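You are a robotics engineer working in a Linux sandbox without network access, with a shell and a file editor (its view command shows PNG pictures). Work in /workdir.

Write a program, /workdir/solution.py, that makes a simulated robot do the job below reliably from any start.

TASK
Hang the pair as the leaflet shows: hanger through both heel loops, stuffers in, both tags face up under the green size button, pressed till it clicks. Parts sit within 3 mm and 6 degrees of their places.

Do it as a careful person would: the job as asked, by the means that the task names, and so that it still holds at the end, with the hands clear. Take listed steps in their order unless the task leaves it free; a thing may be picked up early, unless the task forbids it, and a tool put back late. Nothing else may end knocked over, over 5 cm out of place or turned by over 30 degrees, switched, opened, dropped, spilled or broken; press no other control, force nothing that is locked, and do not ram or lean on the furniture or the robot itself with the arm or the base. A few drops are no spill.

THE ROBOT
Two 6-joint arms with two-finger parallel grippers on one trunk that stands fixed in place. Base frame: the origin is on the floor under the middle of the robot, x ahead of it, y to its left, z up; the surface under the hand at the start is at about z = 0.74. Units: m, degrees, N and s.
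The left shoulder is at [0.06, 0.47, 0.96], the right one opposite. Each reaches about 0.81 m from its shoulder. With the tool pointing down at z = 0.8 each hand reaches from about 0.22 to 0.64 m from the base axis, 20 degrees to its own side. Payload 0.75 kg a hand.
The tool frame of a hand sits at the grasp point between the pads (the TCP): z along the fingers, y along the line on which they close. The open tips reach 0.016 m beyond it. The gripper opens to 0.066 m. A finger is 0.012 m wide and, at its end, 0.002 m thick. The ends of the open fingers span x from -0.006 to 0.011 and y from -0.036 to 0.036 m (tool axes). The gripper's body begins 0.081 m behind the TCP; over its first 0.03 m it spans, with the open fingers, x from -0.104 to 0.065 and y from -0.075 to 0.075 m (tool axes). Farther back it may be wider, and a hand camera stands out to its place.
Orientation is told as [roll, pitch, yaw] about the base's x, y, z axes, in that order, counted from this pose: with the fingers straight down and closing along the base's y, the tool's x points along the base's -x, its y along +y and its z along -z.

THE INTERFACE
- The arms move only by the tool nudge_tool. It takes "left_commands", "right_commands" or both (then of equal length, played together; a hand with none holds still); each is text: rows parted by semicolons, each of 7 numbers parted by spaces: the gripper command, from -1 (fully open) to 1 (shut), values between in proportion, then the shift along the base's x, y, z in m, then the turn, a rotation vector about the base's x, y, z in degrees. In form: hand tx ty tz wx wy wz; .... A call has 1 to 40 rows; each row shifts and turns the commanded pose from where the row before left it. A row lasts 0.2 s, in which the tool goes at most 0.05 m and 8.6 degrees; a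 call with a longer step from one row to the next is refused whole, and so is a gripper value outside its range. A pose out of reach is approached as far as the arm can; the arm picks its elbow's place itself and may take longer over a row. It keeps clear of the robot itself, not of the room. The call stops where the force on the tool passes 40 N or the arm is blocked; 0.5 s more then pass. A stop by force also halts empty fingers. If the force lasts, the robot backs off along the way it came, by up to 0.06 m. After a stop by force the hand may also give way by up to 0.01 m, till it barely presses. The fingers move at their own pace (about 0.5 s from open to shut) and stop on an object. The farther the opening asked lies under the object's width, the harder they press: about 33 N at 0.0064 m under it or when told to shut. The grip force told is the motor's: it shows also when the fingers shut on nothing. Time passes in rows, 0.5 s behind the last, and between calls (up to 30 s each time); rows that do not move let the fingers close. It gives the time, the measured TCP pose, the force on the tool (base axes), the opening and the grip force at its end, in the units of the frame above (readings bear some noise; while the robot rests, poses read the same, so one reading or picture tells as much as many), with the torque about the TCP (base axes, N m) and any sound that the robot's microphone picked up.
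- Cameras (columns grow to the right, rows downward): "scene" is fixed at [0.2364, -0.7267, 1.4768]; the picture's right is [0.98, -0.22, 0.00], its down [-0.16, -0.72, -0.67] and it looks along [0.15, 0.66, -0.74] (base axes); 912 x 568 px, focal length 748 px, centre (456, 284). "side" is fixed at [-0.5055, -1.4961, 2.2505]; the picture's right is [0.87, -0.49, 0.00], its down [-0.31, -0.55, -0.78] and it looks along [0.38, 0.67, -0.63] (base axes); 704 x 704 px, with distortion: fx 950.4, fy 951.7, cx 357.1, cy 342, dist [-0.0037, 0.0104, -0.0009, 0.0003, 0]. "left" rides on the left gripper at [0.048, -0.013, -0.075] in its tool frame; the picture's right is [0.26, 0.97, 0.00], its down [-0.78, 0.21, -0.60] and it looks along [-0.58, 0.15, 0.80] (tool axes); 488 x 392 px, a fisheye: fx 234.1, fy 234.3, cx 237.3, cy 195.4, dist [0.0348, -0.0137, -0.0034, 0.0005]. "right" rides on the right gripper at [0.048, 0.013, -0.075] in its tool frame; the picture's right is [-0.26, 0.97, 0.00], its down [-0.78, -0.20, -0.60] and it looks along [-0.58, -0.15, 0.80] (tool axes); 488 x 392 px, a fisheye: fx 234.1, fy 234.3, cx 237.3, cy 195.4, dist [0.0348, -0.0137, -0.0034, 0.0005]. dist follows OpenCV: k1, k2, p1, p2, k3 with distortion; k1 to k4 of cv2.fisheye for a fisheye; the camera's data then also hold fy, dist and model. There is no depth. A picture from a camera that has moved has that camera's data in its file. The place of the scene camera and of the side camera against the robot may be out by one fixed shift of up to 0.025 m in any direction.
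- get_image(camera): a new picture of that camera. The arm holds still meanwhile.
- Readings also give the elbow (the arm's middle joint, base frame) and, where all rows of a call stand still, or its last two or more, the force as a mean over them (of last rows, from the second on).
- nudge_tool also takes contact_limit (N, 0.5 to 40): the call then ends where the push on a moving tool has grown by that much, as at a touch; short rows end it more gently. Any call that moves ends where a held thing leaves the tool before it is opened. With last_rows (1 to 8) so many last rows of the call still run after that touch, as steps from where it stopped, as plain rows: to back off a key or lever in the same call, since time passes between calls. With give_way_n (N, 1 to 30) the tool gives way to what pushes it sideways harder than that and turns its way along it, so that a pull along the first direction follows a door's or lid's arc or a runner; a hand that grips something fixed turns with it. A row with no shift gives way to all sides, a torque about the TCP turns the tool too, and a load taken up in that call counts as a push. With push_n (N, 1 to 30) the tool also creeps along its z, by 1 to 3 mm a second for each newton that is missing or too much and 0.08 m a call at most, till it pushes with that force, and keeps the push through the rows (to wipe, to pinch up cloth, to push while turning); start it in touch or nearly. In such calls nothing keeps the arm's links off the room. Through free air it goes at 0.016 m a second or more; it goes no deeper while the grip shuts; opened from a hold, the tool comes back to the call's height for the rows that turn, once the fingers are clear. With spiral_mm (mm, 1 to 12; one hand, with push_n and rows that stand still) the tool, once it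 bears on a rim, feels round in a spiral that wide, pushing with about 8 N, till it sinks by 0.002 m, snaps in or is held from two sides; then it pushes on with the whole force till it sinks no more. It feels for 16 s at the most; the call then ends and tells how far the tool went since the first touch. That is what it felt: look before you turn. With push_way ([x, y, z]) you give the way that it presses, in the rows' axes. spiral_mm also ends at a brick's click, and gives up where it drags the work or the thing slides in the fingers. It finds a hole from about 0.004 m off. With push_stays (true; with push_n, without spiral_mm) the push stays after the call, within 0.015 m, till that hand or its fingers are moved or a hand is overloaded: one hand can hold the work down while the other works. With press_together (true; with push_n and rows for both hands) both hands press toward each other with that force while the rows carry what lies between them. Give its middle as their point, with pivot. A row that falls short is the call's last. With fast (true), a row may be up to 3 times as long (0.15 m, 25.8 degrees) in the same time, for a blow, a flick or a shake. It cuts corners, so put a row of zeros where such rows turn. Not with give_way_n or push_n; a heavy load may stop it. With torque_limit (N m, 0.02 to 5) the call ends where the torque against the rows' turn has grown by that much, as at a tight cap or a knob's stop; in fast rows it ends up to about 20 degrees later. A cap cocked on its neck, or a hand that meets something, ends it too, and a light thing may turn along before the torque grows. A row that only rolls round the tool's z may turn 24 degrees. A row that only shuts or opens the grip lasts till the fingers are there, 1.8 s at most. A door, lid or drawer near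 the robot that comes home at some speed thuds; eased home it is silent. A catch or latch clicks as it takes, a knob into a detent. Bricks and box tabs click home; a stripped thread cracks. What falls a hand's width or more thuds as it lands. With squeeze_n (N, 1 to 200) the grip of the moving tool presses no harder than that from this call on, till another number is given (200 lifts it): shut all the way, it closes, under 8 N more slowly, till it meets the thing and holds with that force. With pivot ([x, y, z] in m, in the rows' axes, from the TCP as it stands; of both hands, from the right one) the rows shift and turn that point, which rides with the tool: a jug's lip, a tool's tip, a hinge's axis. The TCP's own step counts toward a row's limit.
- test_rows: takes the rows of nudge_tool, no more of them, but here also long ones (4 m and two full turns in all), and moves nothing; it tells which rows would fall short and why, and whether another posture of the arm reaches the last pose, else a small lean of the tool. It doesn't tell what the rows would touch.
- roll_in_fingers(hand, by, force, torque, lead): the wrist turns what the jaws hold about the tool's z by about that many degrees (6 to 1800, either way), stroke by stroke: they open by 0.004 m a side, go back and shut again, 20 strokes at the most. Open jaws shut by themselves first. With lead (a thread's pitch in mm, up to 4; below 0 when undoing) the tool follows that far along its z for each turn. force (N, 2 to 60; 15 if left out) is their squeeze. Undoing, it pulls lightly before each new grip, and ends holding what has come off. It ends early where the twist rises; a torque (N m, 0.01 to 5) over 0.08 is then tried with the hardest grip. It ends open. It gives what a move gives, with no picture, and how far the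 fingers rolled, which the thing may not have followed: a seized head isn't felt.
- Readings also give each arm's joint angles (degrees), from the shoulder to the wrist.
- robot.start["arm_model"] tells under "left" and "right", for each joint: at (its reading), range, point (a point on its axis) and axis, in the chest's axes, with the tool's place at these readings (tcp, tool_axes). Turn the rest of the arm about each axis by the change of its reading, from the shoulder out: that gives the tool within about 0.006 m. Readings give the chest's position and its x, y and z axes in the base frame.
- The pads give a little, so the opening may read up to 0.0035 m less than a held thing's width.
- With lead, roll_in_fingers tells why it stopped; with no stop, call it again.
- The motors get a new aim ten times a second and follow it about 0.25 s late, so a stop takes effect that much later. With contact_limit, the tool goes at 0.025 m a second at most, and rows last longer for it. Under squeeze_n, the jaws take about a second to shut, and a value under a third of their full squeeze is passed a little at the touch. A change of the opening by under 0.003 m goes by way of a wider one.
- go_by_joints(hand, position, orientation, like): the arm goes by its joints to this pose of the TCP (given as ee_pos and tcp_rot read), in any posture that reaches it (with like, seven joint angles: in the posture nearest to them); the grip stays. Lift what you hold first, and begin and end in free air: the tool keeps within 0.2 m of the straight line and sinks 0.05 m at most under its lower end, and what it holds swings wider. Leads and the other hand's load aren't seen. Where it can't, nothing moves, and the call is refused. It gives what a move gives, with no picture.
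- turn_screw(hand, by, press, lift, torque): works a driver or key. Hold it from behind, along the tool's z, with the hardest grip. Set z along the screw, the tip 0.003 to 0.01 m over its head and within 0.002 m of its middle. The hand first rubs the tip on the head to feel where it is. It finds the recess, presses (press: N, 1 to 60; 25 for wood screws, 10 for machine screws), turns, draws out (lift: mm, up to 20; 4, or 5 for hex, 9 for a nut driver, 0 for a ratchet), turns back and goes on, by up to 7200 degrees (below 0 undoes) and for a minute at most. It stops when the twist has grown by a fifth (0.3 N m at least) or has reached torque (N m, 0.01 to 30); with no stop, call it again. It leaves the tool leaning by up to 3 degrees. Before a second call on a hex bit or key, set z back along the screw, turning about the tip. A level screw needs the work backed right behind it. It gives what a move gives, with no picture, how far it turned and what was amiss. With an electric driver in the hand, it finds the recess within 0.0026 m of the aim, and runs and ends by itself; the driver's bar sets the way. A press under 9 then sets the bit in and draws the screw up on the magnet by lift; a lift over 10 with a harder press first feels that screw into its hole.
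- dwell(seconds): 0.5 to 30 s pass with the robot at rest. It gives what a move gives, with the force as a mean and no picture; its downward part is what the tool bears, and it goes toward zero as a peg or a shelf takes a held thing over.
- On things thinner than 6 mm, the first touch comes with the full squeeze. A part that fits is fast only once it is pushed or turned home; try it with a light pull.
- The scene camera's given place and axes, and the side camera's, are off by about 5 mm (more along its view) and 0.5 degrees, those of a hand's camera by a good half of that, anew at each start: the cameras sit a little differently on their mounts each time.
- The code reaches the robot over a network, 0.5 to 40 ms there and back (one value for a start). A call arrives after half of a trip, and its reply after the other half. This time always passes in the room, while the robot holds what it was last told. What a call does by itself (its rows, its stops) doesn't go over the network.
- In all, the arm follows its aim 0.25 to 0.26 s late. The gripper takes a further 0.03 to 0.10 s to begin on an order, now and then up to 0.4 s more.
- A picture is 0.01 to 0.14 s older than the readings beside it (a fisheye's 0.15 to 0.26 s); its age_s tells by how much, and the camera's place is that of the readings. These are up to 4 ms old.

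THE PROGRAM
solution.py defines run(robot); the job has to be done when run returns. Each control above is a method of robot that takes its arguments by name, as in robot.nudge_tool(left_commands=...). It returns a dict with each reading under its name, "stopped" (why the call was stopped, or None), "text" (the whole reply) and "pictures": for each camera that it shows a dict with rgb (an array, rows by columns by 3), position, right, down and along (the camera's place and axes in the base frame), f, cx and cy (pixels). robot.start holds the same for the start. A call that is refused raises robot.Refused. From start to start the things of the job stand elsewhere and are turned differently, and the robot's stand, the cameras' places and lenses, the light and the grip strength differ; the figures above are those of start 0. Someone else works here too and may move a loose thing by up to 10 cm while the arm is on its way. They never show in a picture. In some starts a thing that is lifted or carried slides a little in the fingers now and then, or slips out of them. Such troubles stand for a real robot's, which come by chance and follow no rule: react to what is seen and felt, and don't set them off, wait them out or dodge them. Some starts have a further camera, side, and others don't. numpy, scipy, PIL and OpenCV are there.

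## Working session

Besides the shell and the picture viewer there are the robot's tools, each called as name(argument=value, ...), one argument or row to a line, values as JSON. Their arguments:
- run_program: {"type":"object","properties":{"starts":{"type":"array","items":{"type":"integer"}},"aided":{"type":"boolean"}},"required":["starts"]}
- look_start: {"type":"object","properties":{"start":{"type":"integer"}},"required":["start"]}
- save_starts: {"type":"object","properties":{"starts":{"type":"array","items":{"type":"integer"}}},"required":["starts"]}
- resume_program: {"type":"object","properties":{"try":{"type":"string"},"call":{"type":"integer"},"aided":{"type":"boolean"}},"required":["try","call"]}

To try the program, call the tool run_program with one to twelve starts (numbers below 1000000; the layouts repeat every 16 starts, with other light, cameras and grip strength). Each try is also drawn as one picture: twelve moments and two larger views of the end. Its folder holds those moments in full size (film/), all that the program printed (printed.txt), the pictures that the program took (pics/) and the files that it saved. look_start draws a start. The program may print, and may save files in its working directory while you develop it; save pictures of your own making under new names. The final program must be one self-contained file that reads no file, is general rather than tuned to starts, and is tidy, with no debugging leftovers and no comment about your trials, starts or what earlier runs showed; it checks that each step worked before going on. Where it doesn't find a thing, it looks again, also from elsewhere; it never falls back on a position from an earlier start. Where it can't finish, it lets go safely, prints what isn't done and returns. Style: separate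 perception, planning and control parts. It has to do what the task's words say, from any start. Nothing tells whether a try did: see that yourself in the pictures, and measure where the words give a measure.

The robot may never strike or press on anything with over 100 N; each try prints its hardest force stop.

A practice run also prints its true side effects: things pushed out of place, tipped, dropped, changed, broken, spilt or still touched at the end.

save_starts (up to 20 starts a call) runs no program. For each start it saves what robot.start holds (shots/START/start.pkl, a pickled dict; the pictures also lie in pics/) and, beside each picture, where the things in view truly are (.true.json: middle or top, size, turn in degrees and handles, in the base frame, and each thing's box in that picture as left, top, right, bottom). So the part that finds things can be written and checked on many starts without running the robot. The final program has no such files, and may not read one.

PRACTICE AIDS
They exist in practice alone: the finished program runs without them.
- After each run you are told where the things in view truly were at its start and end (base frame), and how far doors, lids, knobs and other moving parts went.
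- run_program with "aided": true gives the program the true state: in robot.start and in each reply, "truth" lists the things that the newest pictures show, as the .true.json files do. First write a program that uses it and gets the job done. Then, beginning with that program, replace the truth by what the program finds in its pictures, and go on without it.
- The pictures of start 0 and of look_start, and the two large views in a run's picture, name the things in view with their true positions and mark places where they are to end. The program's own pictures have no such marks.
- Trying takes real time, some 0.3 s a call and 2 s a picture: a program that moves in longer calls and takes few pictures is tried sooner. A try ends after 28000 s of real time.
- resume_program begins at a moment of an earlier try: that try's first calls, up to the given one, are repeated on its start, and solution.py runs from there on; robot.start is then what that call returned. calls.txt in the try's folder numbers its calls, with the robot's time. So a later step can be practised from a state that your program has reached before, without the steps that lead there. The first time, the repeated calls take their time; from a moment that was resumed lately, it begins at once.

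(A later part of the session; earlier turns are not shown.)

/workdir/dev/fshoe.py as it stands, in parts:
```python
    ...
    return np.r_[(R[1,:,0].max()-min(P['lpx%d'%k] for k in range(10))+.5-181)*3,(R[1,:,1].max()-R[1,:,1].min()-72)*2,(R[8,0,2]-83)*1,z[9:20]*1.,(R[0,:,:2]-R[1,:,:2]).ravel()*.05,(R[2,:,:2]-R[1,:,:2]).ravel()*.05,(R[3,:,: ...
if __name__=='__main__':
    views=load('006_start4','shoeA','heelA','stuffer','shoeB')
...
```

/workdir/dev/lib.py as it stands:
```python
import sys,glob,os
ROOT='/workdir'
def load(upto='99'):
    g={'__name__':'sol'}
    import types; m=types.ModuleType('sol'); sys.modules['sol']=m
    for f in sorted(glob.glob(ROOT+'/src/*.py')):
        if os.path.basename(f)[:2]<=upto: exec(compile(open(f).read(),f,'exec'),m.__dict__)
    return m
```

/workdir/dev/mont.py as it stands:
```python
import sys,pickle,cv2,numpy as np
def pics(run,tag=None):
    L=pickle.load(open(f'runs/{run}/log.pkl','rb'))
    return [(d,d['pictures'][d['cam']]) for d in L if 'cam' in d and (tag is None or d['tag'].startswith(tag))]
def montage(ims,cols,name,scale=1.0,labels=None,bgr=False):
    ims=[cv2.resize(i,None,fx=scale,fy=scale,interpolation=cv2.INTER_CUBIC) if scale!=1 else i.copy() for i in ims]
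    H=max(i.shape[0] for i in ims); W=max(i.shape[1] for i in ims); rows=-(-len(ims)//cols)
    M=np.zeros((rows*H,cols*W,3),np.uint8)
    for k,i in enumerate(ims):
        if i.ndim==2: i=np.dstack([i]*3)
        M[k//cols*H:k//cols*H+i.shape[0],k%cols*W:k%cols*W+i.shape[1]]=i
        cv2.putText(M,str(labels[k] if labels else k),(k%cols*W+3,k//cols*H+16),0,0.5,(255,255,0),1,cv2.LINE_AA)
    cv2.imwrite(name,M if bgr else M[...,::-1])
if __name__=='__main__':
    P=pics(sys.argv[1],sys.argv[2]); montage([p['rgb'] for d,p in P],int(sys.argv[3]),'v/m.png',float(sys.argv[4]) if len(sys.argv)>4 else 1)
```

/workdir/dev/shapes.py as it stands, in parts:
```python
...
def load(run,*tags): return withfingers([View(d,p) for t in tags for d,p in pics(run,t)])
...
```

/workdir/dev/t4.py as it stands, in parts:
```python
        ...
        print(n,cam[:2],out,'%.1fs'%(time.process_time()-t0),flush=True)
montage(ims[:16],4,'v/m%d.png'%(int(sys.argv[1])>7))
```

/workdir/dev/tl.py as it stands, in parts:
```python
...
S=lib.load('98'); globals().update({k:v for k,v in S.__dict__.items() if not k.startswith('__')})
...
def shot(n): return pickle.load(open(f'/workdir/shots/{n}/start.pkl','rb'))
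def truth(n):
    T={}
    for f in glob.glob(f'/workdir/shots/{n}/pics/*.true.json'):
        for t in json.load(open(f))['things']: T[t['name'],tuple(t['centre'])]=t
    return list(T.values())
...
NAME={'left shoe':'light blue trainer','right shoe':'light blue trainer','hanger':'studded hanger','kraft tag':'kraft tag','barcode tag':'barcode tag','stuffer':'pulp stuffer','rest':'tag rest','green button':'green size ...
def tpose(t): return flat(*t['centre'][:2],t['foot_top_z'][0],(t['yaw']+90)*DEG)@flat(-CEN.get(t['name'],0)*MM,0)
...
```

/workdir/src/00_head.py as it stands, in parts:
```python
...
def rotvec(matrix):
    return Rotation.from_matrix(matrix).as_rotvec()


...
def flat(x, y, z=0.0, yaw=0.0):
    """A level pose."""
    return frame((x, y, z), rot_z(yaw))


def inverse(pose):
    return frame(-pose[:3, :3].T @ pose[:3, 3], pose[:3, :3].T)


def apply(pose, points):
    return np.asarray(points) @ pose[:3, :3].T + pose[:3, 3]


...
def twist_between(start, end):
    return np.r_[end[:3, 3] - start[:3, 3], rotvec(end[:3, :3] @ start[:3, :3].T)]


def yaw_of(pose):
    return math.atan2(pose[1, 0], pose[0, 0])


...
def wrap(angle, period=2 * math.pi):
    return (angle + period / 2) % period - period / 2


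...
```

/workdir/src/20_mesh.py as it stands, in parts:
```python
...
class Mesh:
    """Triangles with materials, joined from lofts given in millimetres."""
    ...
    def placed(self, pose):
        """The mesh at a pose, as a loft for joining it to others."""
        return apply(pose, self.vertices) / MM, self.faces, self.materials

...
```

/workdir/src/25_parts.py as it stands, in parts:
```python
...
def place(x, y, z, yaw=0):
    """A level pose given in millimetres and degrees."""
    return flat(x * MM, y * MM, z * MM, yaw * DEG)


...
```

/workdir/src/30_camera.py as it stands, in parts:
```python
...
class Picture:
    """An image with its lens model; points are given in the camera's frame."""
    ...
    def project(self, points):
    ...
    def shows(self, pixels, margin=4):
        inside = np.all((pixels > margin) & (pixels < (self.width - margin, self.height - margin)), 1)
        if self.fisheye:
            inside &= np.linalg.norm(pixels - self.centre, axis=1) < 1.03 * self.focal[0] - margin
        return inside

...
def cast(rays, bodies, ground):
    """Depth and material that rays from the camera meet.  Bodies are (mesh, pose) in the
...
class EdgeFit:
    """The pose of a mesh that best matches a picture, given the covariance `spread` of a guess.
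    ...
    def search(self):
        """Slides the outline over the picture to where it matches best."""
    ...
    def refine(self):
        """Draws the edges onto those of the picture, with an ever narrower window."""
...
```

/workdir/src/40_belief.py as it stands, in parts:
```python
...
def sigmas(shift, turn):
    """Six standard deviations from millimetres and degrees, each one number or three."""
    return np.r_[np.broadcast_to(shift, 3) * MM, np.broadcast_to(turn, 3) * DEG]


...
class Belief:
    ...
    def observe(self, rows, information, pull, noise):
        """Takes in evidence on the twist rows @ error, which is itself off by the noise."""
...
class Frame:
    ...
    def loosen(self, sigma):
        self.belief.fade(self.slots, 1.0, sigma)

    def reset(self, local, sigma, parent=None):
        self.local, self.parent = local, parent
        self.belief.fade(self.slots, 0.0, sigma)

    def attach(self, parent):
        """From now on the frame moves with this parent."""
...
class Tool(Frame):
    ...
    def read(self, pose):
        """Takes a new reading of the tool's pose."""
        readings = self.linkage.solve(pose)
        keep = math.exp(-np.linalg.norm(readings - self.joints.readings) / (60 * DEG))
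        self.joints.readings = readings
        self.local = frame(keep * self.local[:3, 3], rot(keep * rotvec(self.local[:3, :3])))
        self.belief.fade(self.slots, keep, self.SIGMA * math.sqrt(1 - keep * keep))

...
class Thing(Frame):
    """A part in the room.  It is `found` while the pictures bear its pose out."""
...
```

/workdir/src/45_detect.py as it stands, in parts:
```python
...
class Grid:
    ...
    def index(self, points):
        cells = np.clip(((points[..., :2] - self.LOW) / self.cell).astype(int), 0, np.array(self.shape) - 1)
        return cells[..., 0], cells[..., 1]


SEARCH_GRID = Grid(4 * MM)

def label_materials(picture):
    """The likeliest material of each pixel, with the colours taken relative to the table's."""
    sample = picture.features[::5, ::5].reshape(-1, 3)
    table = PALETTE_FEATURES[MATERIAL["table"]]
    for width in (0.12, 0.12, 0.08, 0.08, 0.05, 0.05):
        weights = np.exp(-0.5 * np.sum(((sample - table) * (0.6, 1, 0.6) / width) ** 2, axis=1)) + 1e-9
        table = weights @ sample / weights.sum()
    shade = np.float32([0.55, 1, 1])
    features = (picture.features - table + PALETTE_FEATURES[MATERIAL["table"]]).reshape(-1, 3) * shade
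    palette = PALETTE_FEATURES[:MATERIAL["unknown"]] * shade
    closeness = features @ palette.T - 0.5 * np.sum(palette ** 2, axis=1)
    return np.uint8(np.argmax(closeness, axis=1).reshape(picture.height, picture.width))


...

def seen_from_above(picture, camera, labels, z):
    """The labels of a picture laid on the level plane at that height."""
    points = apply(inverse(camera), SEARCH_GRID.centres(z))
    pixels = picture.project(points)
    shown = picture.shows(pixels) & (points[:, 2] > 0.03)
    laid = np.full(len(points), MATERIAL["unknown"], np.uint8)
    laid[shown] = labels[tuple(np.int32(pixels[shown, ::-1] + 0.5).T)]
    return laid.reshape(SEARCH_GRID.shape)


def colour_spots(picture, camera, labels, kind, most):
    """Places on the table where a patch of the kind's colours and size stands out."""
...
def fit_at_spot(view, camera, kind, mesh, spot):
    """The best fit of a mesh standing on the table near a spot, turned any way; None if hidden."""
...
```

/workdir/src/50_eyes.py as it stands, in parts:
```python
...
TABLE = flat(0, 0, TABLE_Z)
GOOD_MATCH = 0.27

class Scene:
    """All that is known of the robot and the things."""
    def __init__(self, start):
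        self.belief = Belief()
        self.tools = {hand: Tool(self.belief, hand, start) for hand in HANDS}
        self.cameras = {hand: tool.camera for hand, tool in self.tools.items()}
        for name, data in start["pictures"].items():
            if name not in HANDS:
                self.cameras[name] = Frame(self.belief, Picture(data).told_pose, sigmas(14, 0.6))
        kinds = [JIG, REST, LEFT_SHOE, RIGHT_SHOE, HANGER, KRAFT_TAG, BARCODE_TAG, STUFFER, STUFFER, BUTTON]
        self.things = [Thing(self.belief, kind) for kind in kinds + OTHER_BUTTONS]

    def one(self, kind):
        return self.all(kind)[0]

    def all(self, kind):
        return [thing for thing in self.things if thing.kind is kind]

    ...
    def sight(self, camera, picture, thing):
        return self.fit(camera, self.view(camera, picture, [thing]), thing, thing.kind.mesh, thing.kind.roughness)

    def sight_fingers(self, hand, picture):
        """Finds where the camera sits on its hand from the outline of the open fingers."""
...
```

View /workdir/v/m.png

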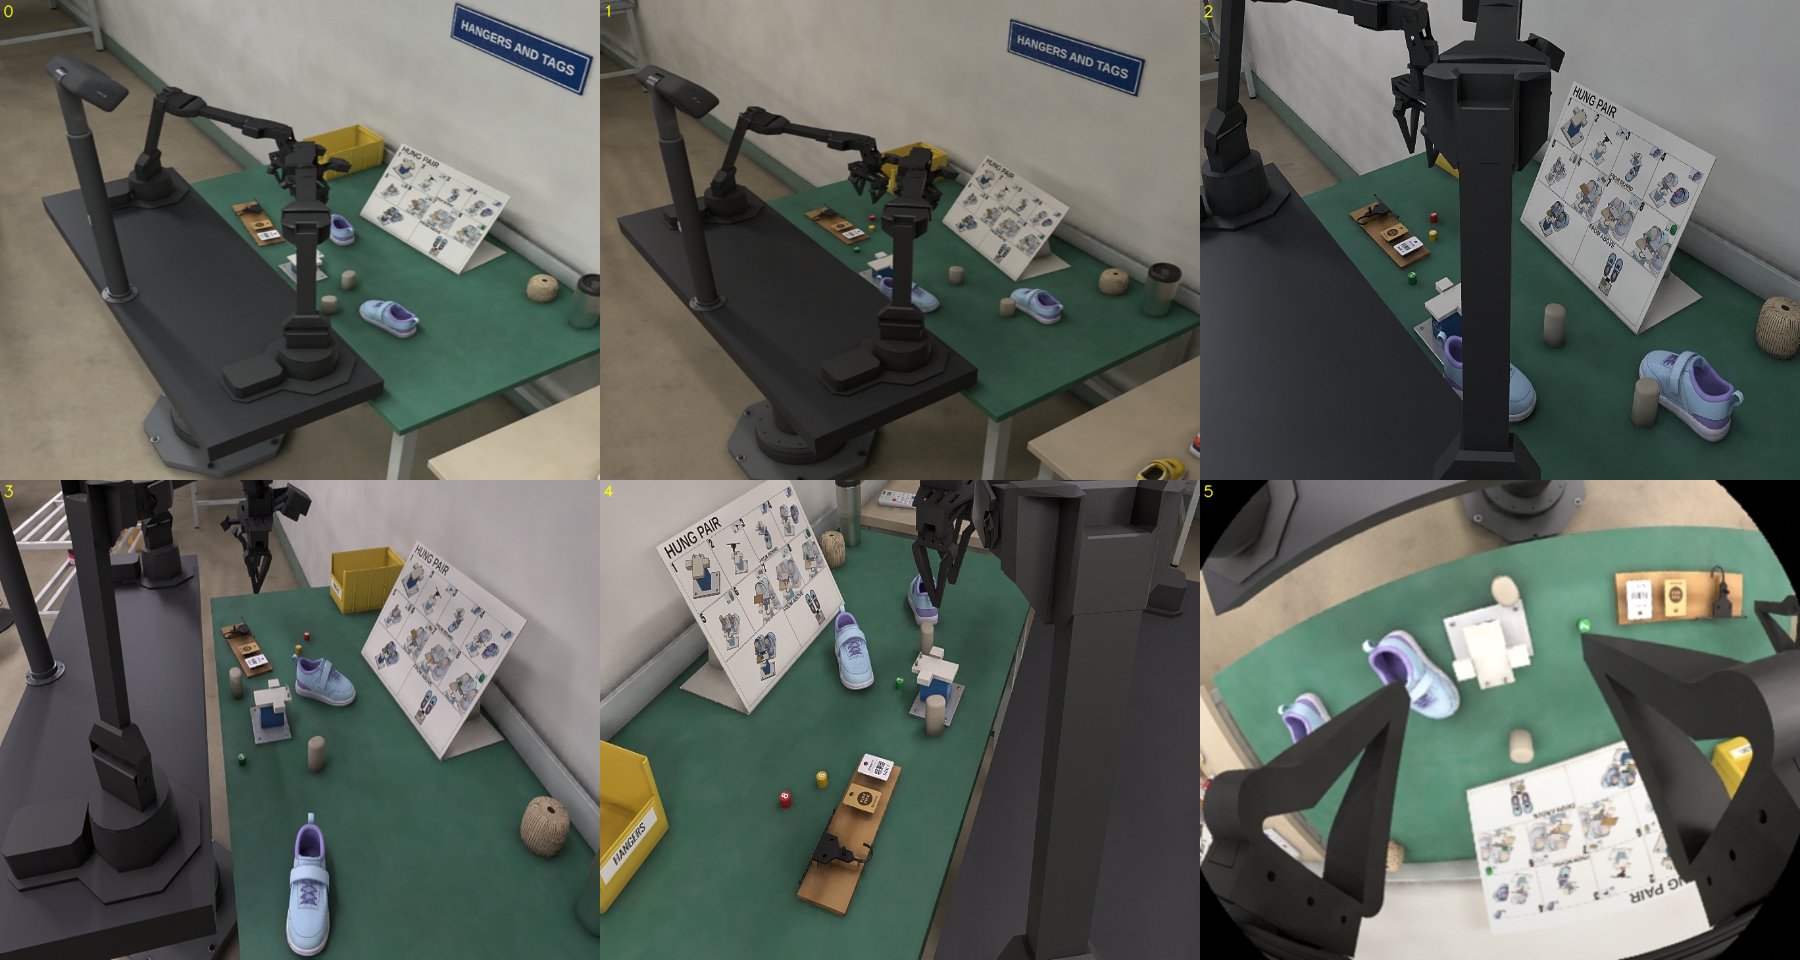

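```bash
cd /workdir && python3 - <<'EOF'
s=open('src/45_detect.py').read()
a=s.index('def label_materials'); b=s.index('def seen_from_above')
s=s[:a]+'''def label_materials(view, camera):
    """The likeliest material of each pixel, with the colours taken relative to the table's;
    'unknown' where a body of the view covers it."""
    picture = view.picture
    rows, columns = np.mgrid[1:picture.height:3, 1:picture.width:3]
    pixels = np.c_[columns.ravel(), rows.ravel()]
    rays = picture.rays(pixels)
    depth, material = cast(rays, view.bodies, view.ground)
    covered = (material != MATERIAL["table"]) | ~picture.shows(pixels, 0)
    hits = apply(camera, rays * depth[:, None])
    ahead = ~covered & (np.abs(hits[:, 0] - 0.5) < 0.3) & (np.abs(hits[:, 1]) < 0.6)
    table = PALETTE_FEATURES[MATERIAL["table"]]
    sample = np.vstack([picture.features[rows, columns].reshape(-1, 3)[ahead], table])
    greenest = sample[sample[:, 1] <= np.percentile(sample[:, 1], 35)]
    shade = np.float32([0.55, 1, 1])
    features = (picture.features - np.median(greenest, axis=0) + table).reshape(-1, 3) * shade
    palette = PALETTE_FEATURES[:MATERIAL["unknown"]] * shade
    closeness = features @ palette.T - 0.5 * np.sum(palette ** 2, axis=1)
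    labels = np.uint8(np.argmax(closeness, axis=1).reshape(picture.height, picture.width))
    covered = cv2.resize(np.float32(covered.reshape(rows.shape)), labels.shape[::-1])
    labels[covered > 0] = MATERIAL["unknown"]
    return labels


'''+s[b:]
s+='''class TableMap:
    """Which cells of the table have been seen bare, and which always behind something strange."""

    TALLEST = 0.3

    def __init__(self):
        self.bare = np.zeros(SEARCH_GRID.shape, bool)
        self.strange = np.zeros(SEARCH_GRID.shape, bool)

    def add(self, picture, camera, labels):
        laid = seen_from_above(picture, camera, labels, TABLE_Z)
        bare = np.isin(laid, [MATERIAL[name] for name in ("table", "green", "lit green")])
        self.bare |= cv2.erode(np.uint8(bare), np.ones((3, 3))) > 0
        self.strange |= ~bare & (laid != MATERIAL["unknown"])

    def support(self):
        """The cells that belong to the table's top."""
        _, patches, stats, _ = cv2.connectedComponentsWithStats(np.uint8(self.bare))
        cells = np.argwhere(patches == 1 + np.argmax(stats[1:, cv2.CC_STAT_AREA]))
        return cv2.fillConvexPoly(np.zeros(self.bare.shape, np.uint8), cv2.convexHull(cells[:, ::-1]), 1) > 0

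    def heights(self):
        """A cautious height for whatever else stands on the table or behind it."""
        beyond_edge = np.maximum.accumulate(self.support(), axis=0)
        blocked = cv2.morphologyEx(np.uint8(self.strange & ~self.bare & beyond_edge), cv2.MORPH_OPEN, np.ones((5, 5)))
        _, patches, stats, _ = cv2.connectedComponentsWithStats(blocked)
        tall = np.minimum(self.TALLEST, 2 * SEARCH_GRID.cell * np.sqrt(stats[:, cv2.CC_STAT_AREA]))
        return TABLE_Z + np.where(patches > 0, tall[patches], 0)


'''
open('src/45_detect.py','w').write(s)
s=open('src/50_eyes.py').read()
s=s.replace('''        self.things = [Thing(self.belief, kind) for kind in kinds + OTHER_BUTTONS]
''','''        self.things = [Thing(self.belief, kind) for kind in kinds + OTHER_BUTTONS]
        for kind, pose in ON_REST.items():
            self.one(kind).reset(pose, sigmas((1.5, 1.5, 0.3), (0.3, 0.3, 2)), self.one(REST))
        self.table = TableMap()
        self.pictures = {}
''')
s=s.rstrip()+'''

    def riders(self, thing):
        """The things that lie on this one, directly or on each other."""
        direct = [other for other in self.things if other.parent is thing]
        return direct + [rider for other in direct for rider in self.riders(other)]

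    def lose(self, thing):
        for lost in [thing] + self.riders(thing):
            lost.found = False

    def discover(self, thing, cameras):
        """Looks for a thing anywhere on the table in the last pictures of these cameras."""
        self.lose(thing)
        mesh = Mesh([part.kind.mesh.placed(inverse(thing.pose) @ part.pose)
                     for part in [thing] + self.riders(thing)])
        best = None
        for name in cameras:
            picture, camera = self.pictures[name], self.cameras[name].pose
            view = self.view(name, picture)
            for spot in colour_spots(picture, camera, label_materials(view, camera), thing.kind, 3):
                fit = fit_at_spot(view, camera, thing.kind, mesh, spot)
                pose = camera @ fit.pose
                if fit.merit > (best[0] if best else GOOD_MATCH) and self.has_room(mesh, pose):
                    best = fit.merit, name, pose
                if best and best[0] > SURE_MATCH:
                    break
            if best and best[0] > SURE_MATCH:
                break
        if not best:
            return False
        _, name, pose = best
        thing.reset(pose, sigmas(1, 1))
        thing.attach(self.cameras[name])
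        thing.reset(thing.local, sigmas(2, 2), thing.parent)
        thing.attach(None)
        self.set_on_table(thing)
        for found in [thing] + self.riders(thing):
            found.found = True
        for name in [name] + [other for other in cameras if other != name]:
            for found in [thing] + self.riders(thing):
                self.sight(name, self.pictures[name], found)
        return True

    def has_room(self, mesh, pose):
        """Whether no other thing stands in the middle of this place."""
        middle = apply(pose, mesh.centre)
        for other in self.things:
            corners = other.kind.mesh.vertices[:, :2]
            inside = apply(inverse(other.pose), middle)[:2]
            if other.found and not other.held and np.all((inside > corners.min(0)) & (inside < corners.max(0))):
                return False
        return True

    def set_on_table(self, thing):
        """Takes in that the thing stands level on the table."""
        pose = thing.pose
        twist = inverse(pose) @ flat(*pose[:2, 3], TABLE_Z, yaw_of(pose))
        information = np.diag([0, 0, 1, 1, 1, 0] / sigmas(0.2, 0.15) ** 2)
        thing.loosen(sigmas(1, 0.5))
        self.belief.observe(thing.rows(), information, information @ np.r_[twist[:3, 3], rotvec(twist[:3, :3])],
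                            np.zeros((6, 6)))

    def map_table(self, camera):
        picture, pose = self.pictures[camera], self.cameras[camera].pose
        self.table.add(picture, pose, label_materials(self.view(camera, picture), pose))


'''
s=s.replace("GOOD_MATCH = 0.27","GOOD_MATCH, SURE_MATCH = 0.27, 0.45")
s=s.replace('''        thing.reset(pose, sigmas(1, 1))
        thing.attach(self.cameras[name])
        thing.reset(thing.local, sigmas(2, 2), thing.parent)
''','''        thing.reset(inverse(self.cameras[name].pose) @ pose, sigmas(3, 3), self.cameras[name])
''')
open('src/50_eyes.py','w').write(s)
EOF
cat > dev/t5.py <<'EOF'
from tl import *
ims=[]
def side_of(t,T):
    P=tpose(t)
    for s in T:
        if s['name']=='shoe strap' and np.linalg.norm(np.array(s['centre'][:2])-t['centre'][:2])<.02: return LEFT_SHOE if apply(inverse(P),s['pivot'])[1]<0 else RIGHT_SHOE
def build(n,verbose=False):
    d=shot(n); sc=Scene(d); cams=['scene','side','left','right']
    for cam in cams: sc.pictures[cam]=Picture(d['pictures'][cam])
    for h in HANDS: sc.sight_fingers(h,sc.pictures[h])
    for th in sc.things:
        if th.parent is None: sc.discover(th,cams)
    for cam in cams: sc.map_table(cam)
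    return sc,cams
if __name__=='__main__':
  for n in map(int,sys.argv[1:]):
    t0=time.process_time(); sc,cams=build(n); T=truth(n); out='%d %.1fs'%(n,time.process_time()-t0)
    for th in sc.things[1:]:
        if not th.found: out+=' %s LOST'%th.name; continue
        c=[t for t in T if t['name']==NAME[th.name]]
        if not c: out+=' ?'; continue
        t=min(c,key=lambda t:np.linalg.norm(tpose(t)[:3,3]-th.pose[:3,3])); e=twist_between(tpose(t),th.pose)
        out+=' %s %.0f/%.0f'%(th.name[:3],np.linalg.norm(e[:3])/MM,abs(wrap(yaw_of(th.pose)-yaw_of(tpose(t)),th.kind.period))/DEG)
        if th.kind in SHOES:
            ev=[]
            for cam in cams:
                v=sc.view(cam,sc.pictures[cam],[th]); g=inverse(sc.cameras[cam].pose)@th.pose; sp=np.diag(sigmas((1.5,1.5,.5),(.5,.5,1.5))**2)
                a,b=[EdgeFit(v,k.mesh,g,sp,k.roughness).search().refine() for k in SHOES]
                ev.append((a.score-b.score)*a.count)
            k=side_of(t,T); out+=' [%s]'%(' '.join('%.0f'%(x*(1 if k is LEFT_SHOE else -1)) for x in ev) if k else '?')
    print(out,'jig',sc.one(JIG).found,sc.one(JIG).pose[:2,3]/MM,'%.0f'%(yaw_of(sc.one(JIG).pose)/DEG),flush=True)
    H=sc.table.heights(); im=np.zeros(H.shape+(3,),np.uint8); im[sc.table.support()]=(0,70,0); im[sc.table.bare]=(40,140,40); im[H>TABLE_Z]=(255,0,0); im[...,1]+=np.uint8((H-TABLE_Z)*600)*(H>TABLE_Z)*0
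    for th in sc.things:
        if th.found: im[SEARCH_GRID.index(apply(th.pose,th.kind.skin))]=(255,255,255)
    ims.append(im[::-1,::-1].copy())
    pickle.dump(sc,open(f'/tmp/scene{n}.pkl','wb'))
  montage(ims,4,'v/m%d.png'%(int(sys.argv[1])>7),1.1)
EOF
(python3 dev/t5.py 0 1 2 3 4 5 6 7 > /tmp/a.txt 2>&1 & python3 dev/t5.py 8 9 10 11 12 13 14 15 > /tmp/b.txt 2>&1; wait); cat /tmp/a.txt /tmp/b.txt; python3 -c "
import cv2,numpy as np
cv2.imwrite('v/m.png',np.vstack([cv2.imread('v/m0.png'),cv2.imread('v/m1.png')]))"
```

```text
0 6.6s res 9/0 lef 7/1 [7 -1 19 0] rig 9/0 [24 5 0 16] han 9/0 kra 9/0 bar 9/0 stu 9/0 stu 9/3 gre 9/0 yel 8/0 red 9/0 jig True [335.1  -57.73] 0
1 6.7s res 6/0 lef 7/0 [8 8 10 12] rig 8/1 [19 11 0 12] han 6/0 kra 5/0 bar 6/0 stu 6/1 stu 7/5 gre 6/0 yel 5/0 red 4/0 jig True [379.68 -54.9 ] 0
2 6.0s res 10/0 lef 7/0 [?] rig 8/0 [21 8 -0 7] han 11/1 kra 10/1 bar 9/0 stu 8/2 stu 10/4 gre 10/0 yel 10/0 red 10/0 jig True [540.75 -99.56] -0
3 7.3s res 3/0 lef 4/0 [20 2 15 11] rig 6/1 [28 9 0 13] han 2/0 kra 3/0 bar 3/0 stu 5/0 stu 5/1 gre 3/0 yel 3/0 red 2/0 jig True [ 378.75 -152.34] -0
4 9.2s res 13/0 lef 13/0 [12 3 1 6] rig 14/0 [?] han 13/1 kra 13/0 bar 14/0 stu 13/11 stu 14/2 gre 15/0 yel 13/0 red 12/0 jig True [ 369.77 -144.46] -0
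5 8.0s res 11/0 lef 9/1 [23 -2 -0 -4] rig 4/2 [29 -1 0 7] han 12/1 kra 11/1 bar 10/1 stu 8/6 stu 7/1 gre 8/0 yel 10/0 red 11/0 jig True [487.3   8. ] -0
6 8.3s res 7/1 lef 6/0 [15 22 0 17] rig 7/0 [1 10 5 17] han 7/1 kra 7/1 bar 7/1 stu 6/8 stu 6/4 gre 7/0 yel 7/0 red 7/0 jig True [336.29 -95.88] -0
7 7.5s res 7/0 lef 8/1 [17 14 0 1] rig 6/0 [-2 11 9 13] han 6/0 kra 7/0 bar 7/0 stu 8/10 stu 9/0 gre 7/0 yel 6/0 red 5/0 jig True [378.14  55.57] -0
8 10.4s res 6/0 lef 3/0 [-1 10 0 -0] rig 1/1 [-0 3 -0 7] han 6/1 kra 5/0 bar 5/0 stu 10/2 stu 1/4 gre 3/0 yel 5/0 red 5/0 jig True [330.59 -48.29] 1
9 7.4s res 12/0 lef 8/0 [18 14 0 -9] rig 11/0 [22 10 1 10] han 12/0 kra 12/0 bar 12/0 stu 8/1 stu 12/6 gre 10/0 yel 13/0 red 13/0 jig True [429.63 -39.06] -0
10 7.7s res 9/0 lef 6/0 [-5 -0 -3 12] rig 6/1 [13 1 -0 0] han 9/0 kra 9/0 bar 9/0 stu 6/0 stu 7/5 gre 8/0 yel 9/0 red 9/0 jig True [431.09 -42.77] 0
11 7.7s res 4/0 lef 4/1 [12 2 -0 23] rig 4/0 [1 16 4 3] han 5/0 kra 4/0 bar 4/0 stu 4/4 stu 3/1 gre 3/0 yel 5/0 red 5/0 jig True [384.8  -98.76] 0
12 8.6s res 2/1 lef 4/0 [?] rig 3/0 [18 4 0 11] han 2/1 kra 2/0 bar 2/1 stu 2/3 stu 2/1 gre 2/0 yel 2/0 red 2/0 jig True [ 429.59 -200.97] -0
13 9.5s res 5/0 lef 4/1 [8 6 2 11] rig 5/1 [-0 -1 3 3] han 5/0 kra 4/0 bar 5/0 stu 5/3 stu 4/3 gre 5/0 yel 5/0 red 6/0 jig True [435.39 -97.14] -0
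14 7.8s res 3/0 lef 9/1 [14 9 -0 -1] rig 10/1 [?] han 3/0 kra 3/0 bar 4/0 stu 6/1 stu 6/2 gre 4/0 yel 4/0 red 4/0 jig True [ 436.04 -146.42] 1
15 7.1s res 24/0 lef 21/1 [19 10 -0 10] rig 18/0 [?] han 24/1 kra 24/0 bar 23/0 stu 20/2 stu 20/10 gre 22/0 yel 24/0 ? jig True [460.81 -48.94] 1
```

View /workdir/v/m.png

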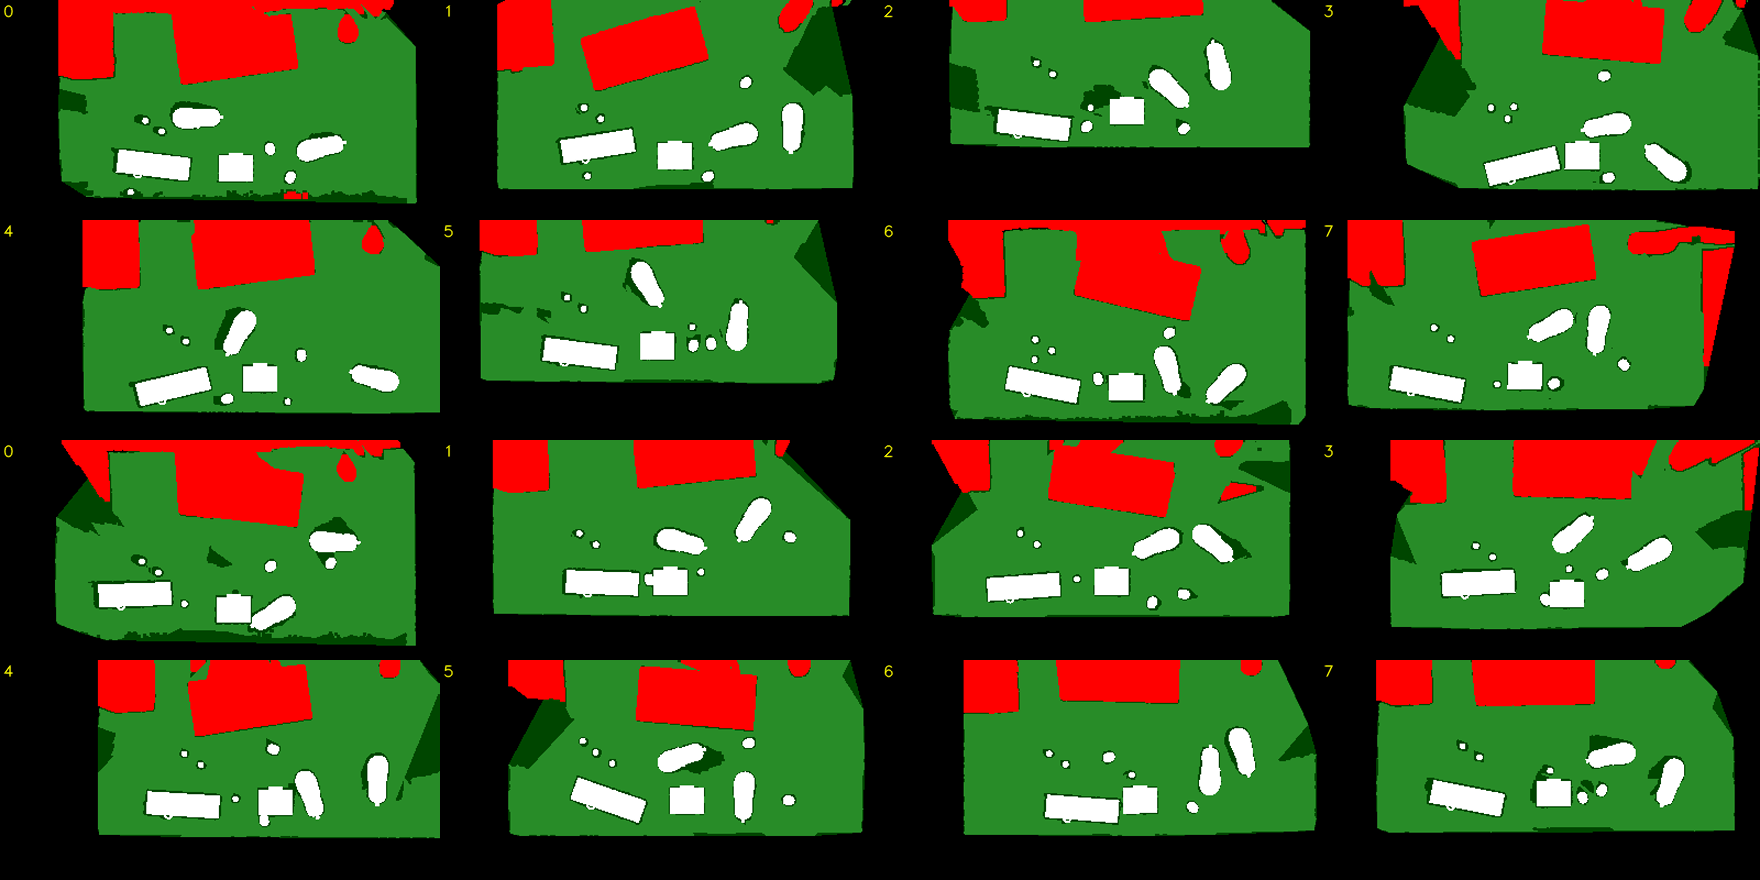

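```bash
cd /workdir
cat > dev/t6.py <<'EOF'
from tl import *
ims=[]
for n,cam in ((1,'scene'),(10,'scene'),(4,'scene'),(0,'side')):
    sc=pickle.load(open(f'/tmp/scene{n}.pkl','rb')); p=sc.pictures[cam]; C=sc.cameras[cam].pose
    g=sc.one(BUTTON); t=[t for t in truth(n) if t['name']=='green size button'][0]; off=np.r_[g.pose[:2,3]-t['centre'][:2],0]
    im=np.uint8(255*(p.rgb/255.)**.55)
    for (x,z),col in (((.18,.835),(255,0,0)),((.18,.79),(255,255,0)),((.16,.835),(0,255,255))):
        P=np.array([(x,y,z) for y in np.arange(-.7,.71,.05)])+off
        for q in p.project(apply(inverse(C),P)): cv2.circle(im,(int(q[0]*16),int(q[1]*16)),24,col,-1,cv2.LINE_AA,4)
    ims.append(im)
montage(ims,2,'v/m.png')
EOF
python3 dev/t6.py
```

```text
Traceback (most recent call last):
  File "/workdir/dev/t6.py", line 5, in <module>
    g=sc.one(BUTTON); t=[t for t in truth(n) if t['name']=='green size button'][0]; off=np.r_[g.pose[:2,3]-t['centre'][:2],0]
  File "/workdir/src/50_eyes.py", line 29, in one
    return self.all(kind)[0]
           ~~~~~~~~~~~~~~^^^
IndexError: list index out of range
```

View /workdir/v/m.png

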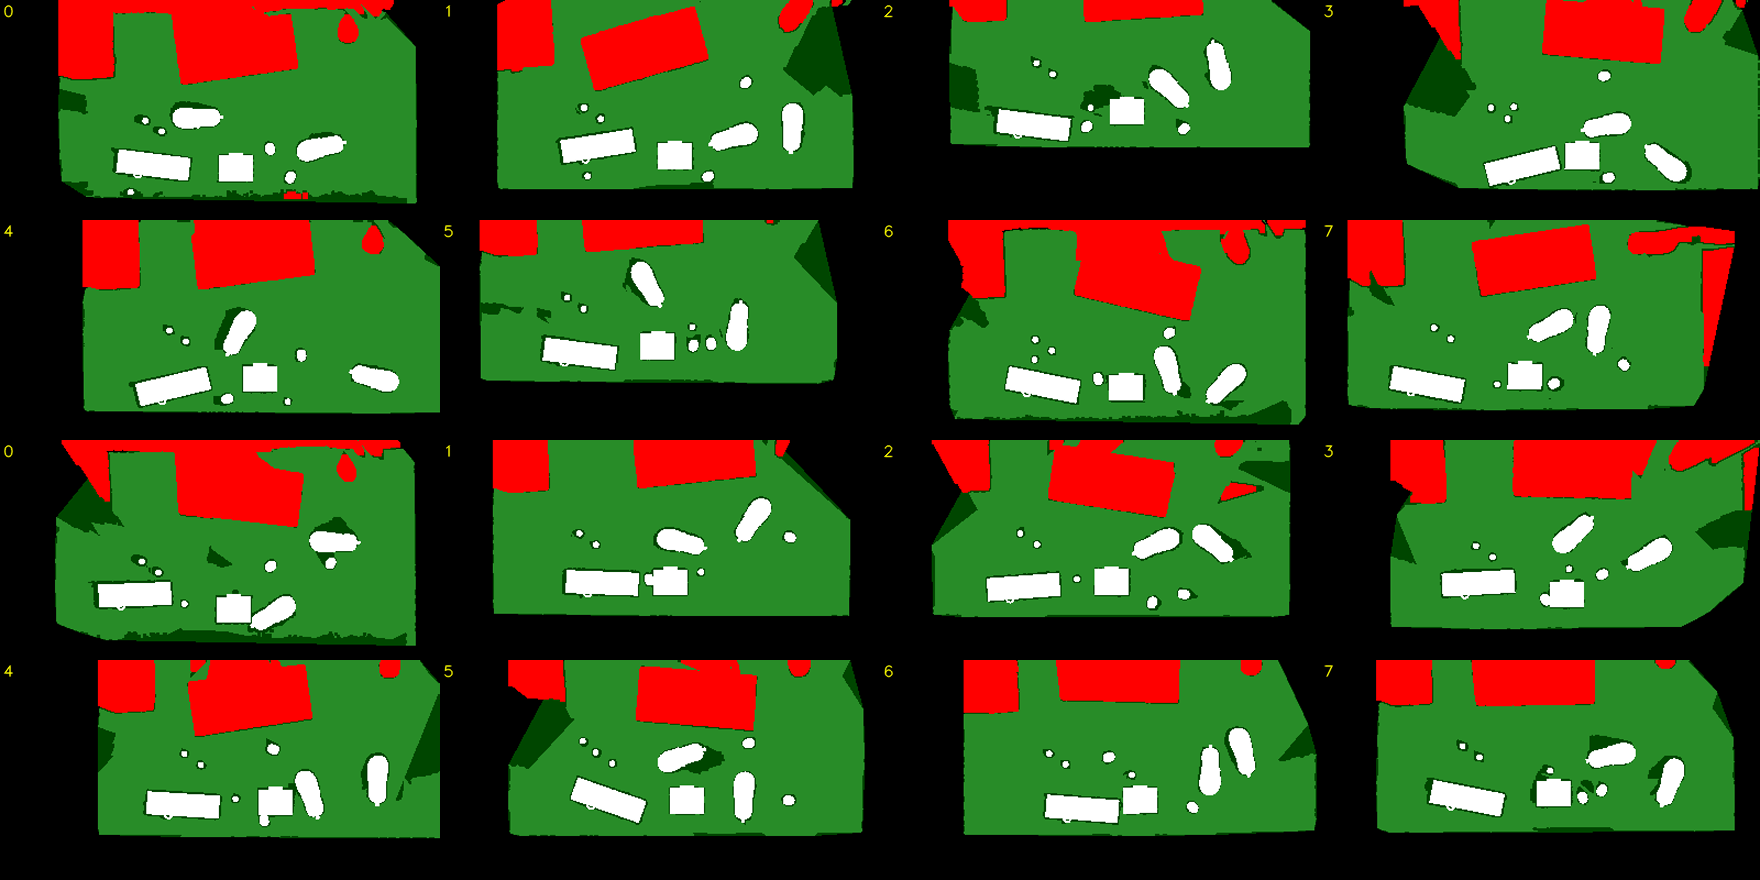

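```bash
cd /workdir && cat >> dev/tl.py <<'EOF'
def loadscene(n):
    sc=pickle.load(open(f'/tmp/scene{n}.pkl','rb')) if isinstance(n,int) else n
    K={k.name:k for k in [v for v in S.__dict__.values() if isinstance(v,Kind)]+OTHER_BUTTONS}
    for t in sc.things: t.kind=K[t.kind.name]
    return sc
EOF
sed -i "s|sc=pickle.load(open(f'/tmp/scene{n}.pkl','rb')); p=|sc=loadscene(n); p=|" dev/t6.py && python3 dev/t6.py
```

```text
(no output)
```

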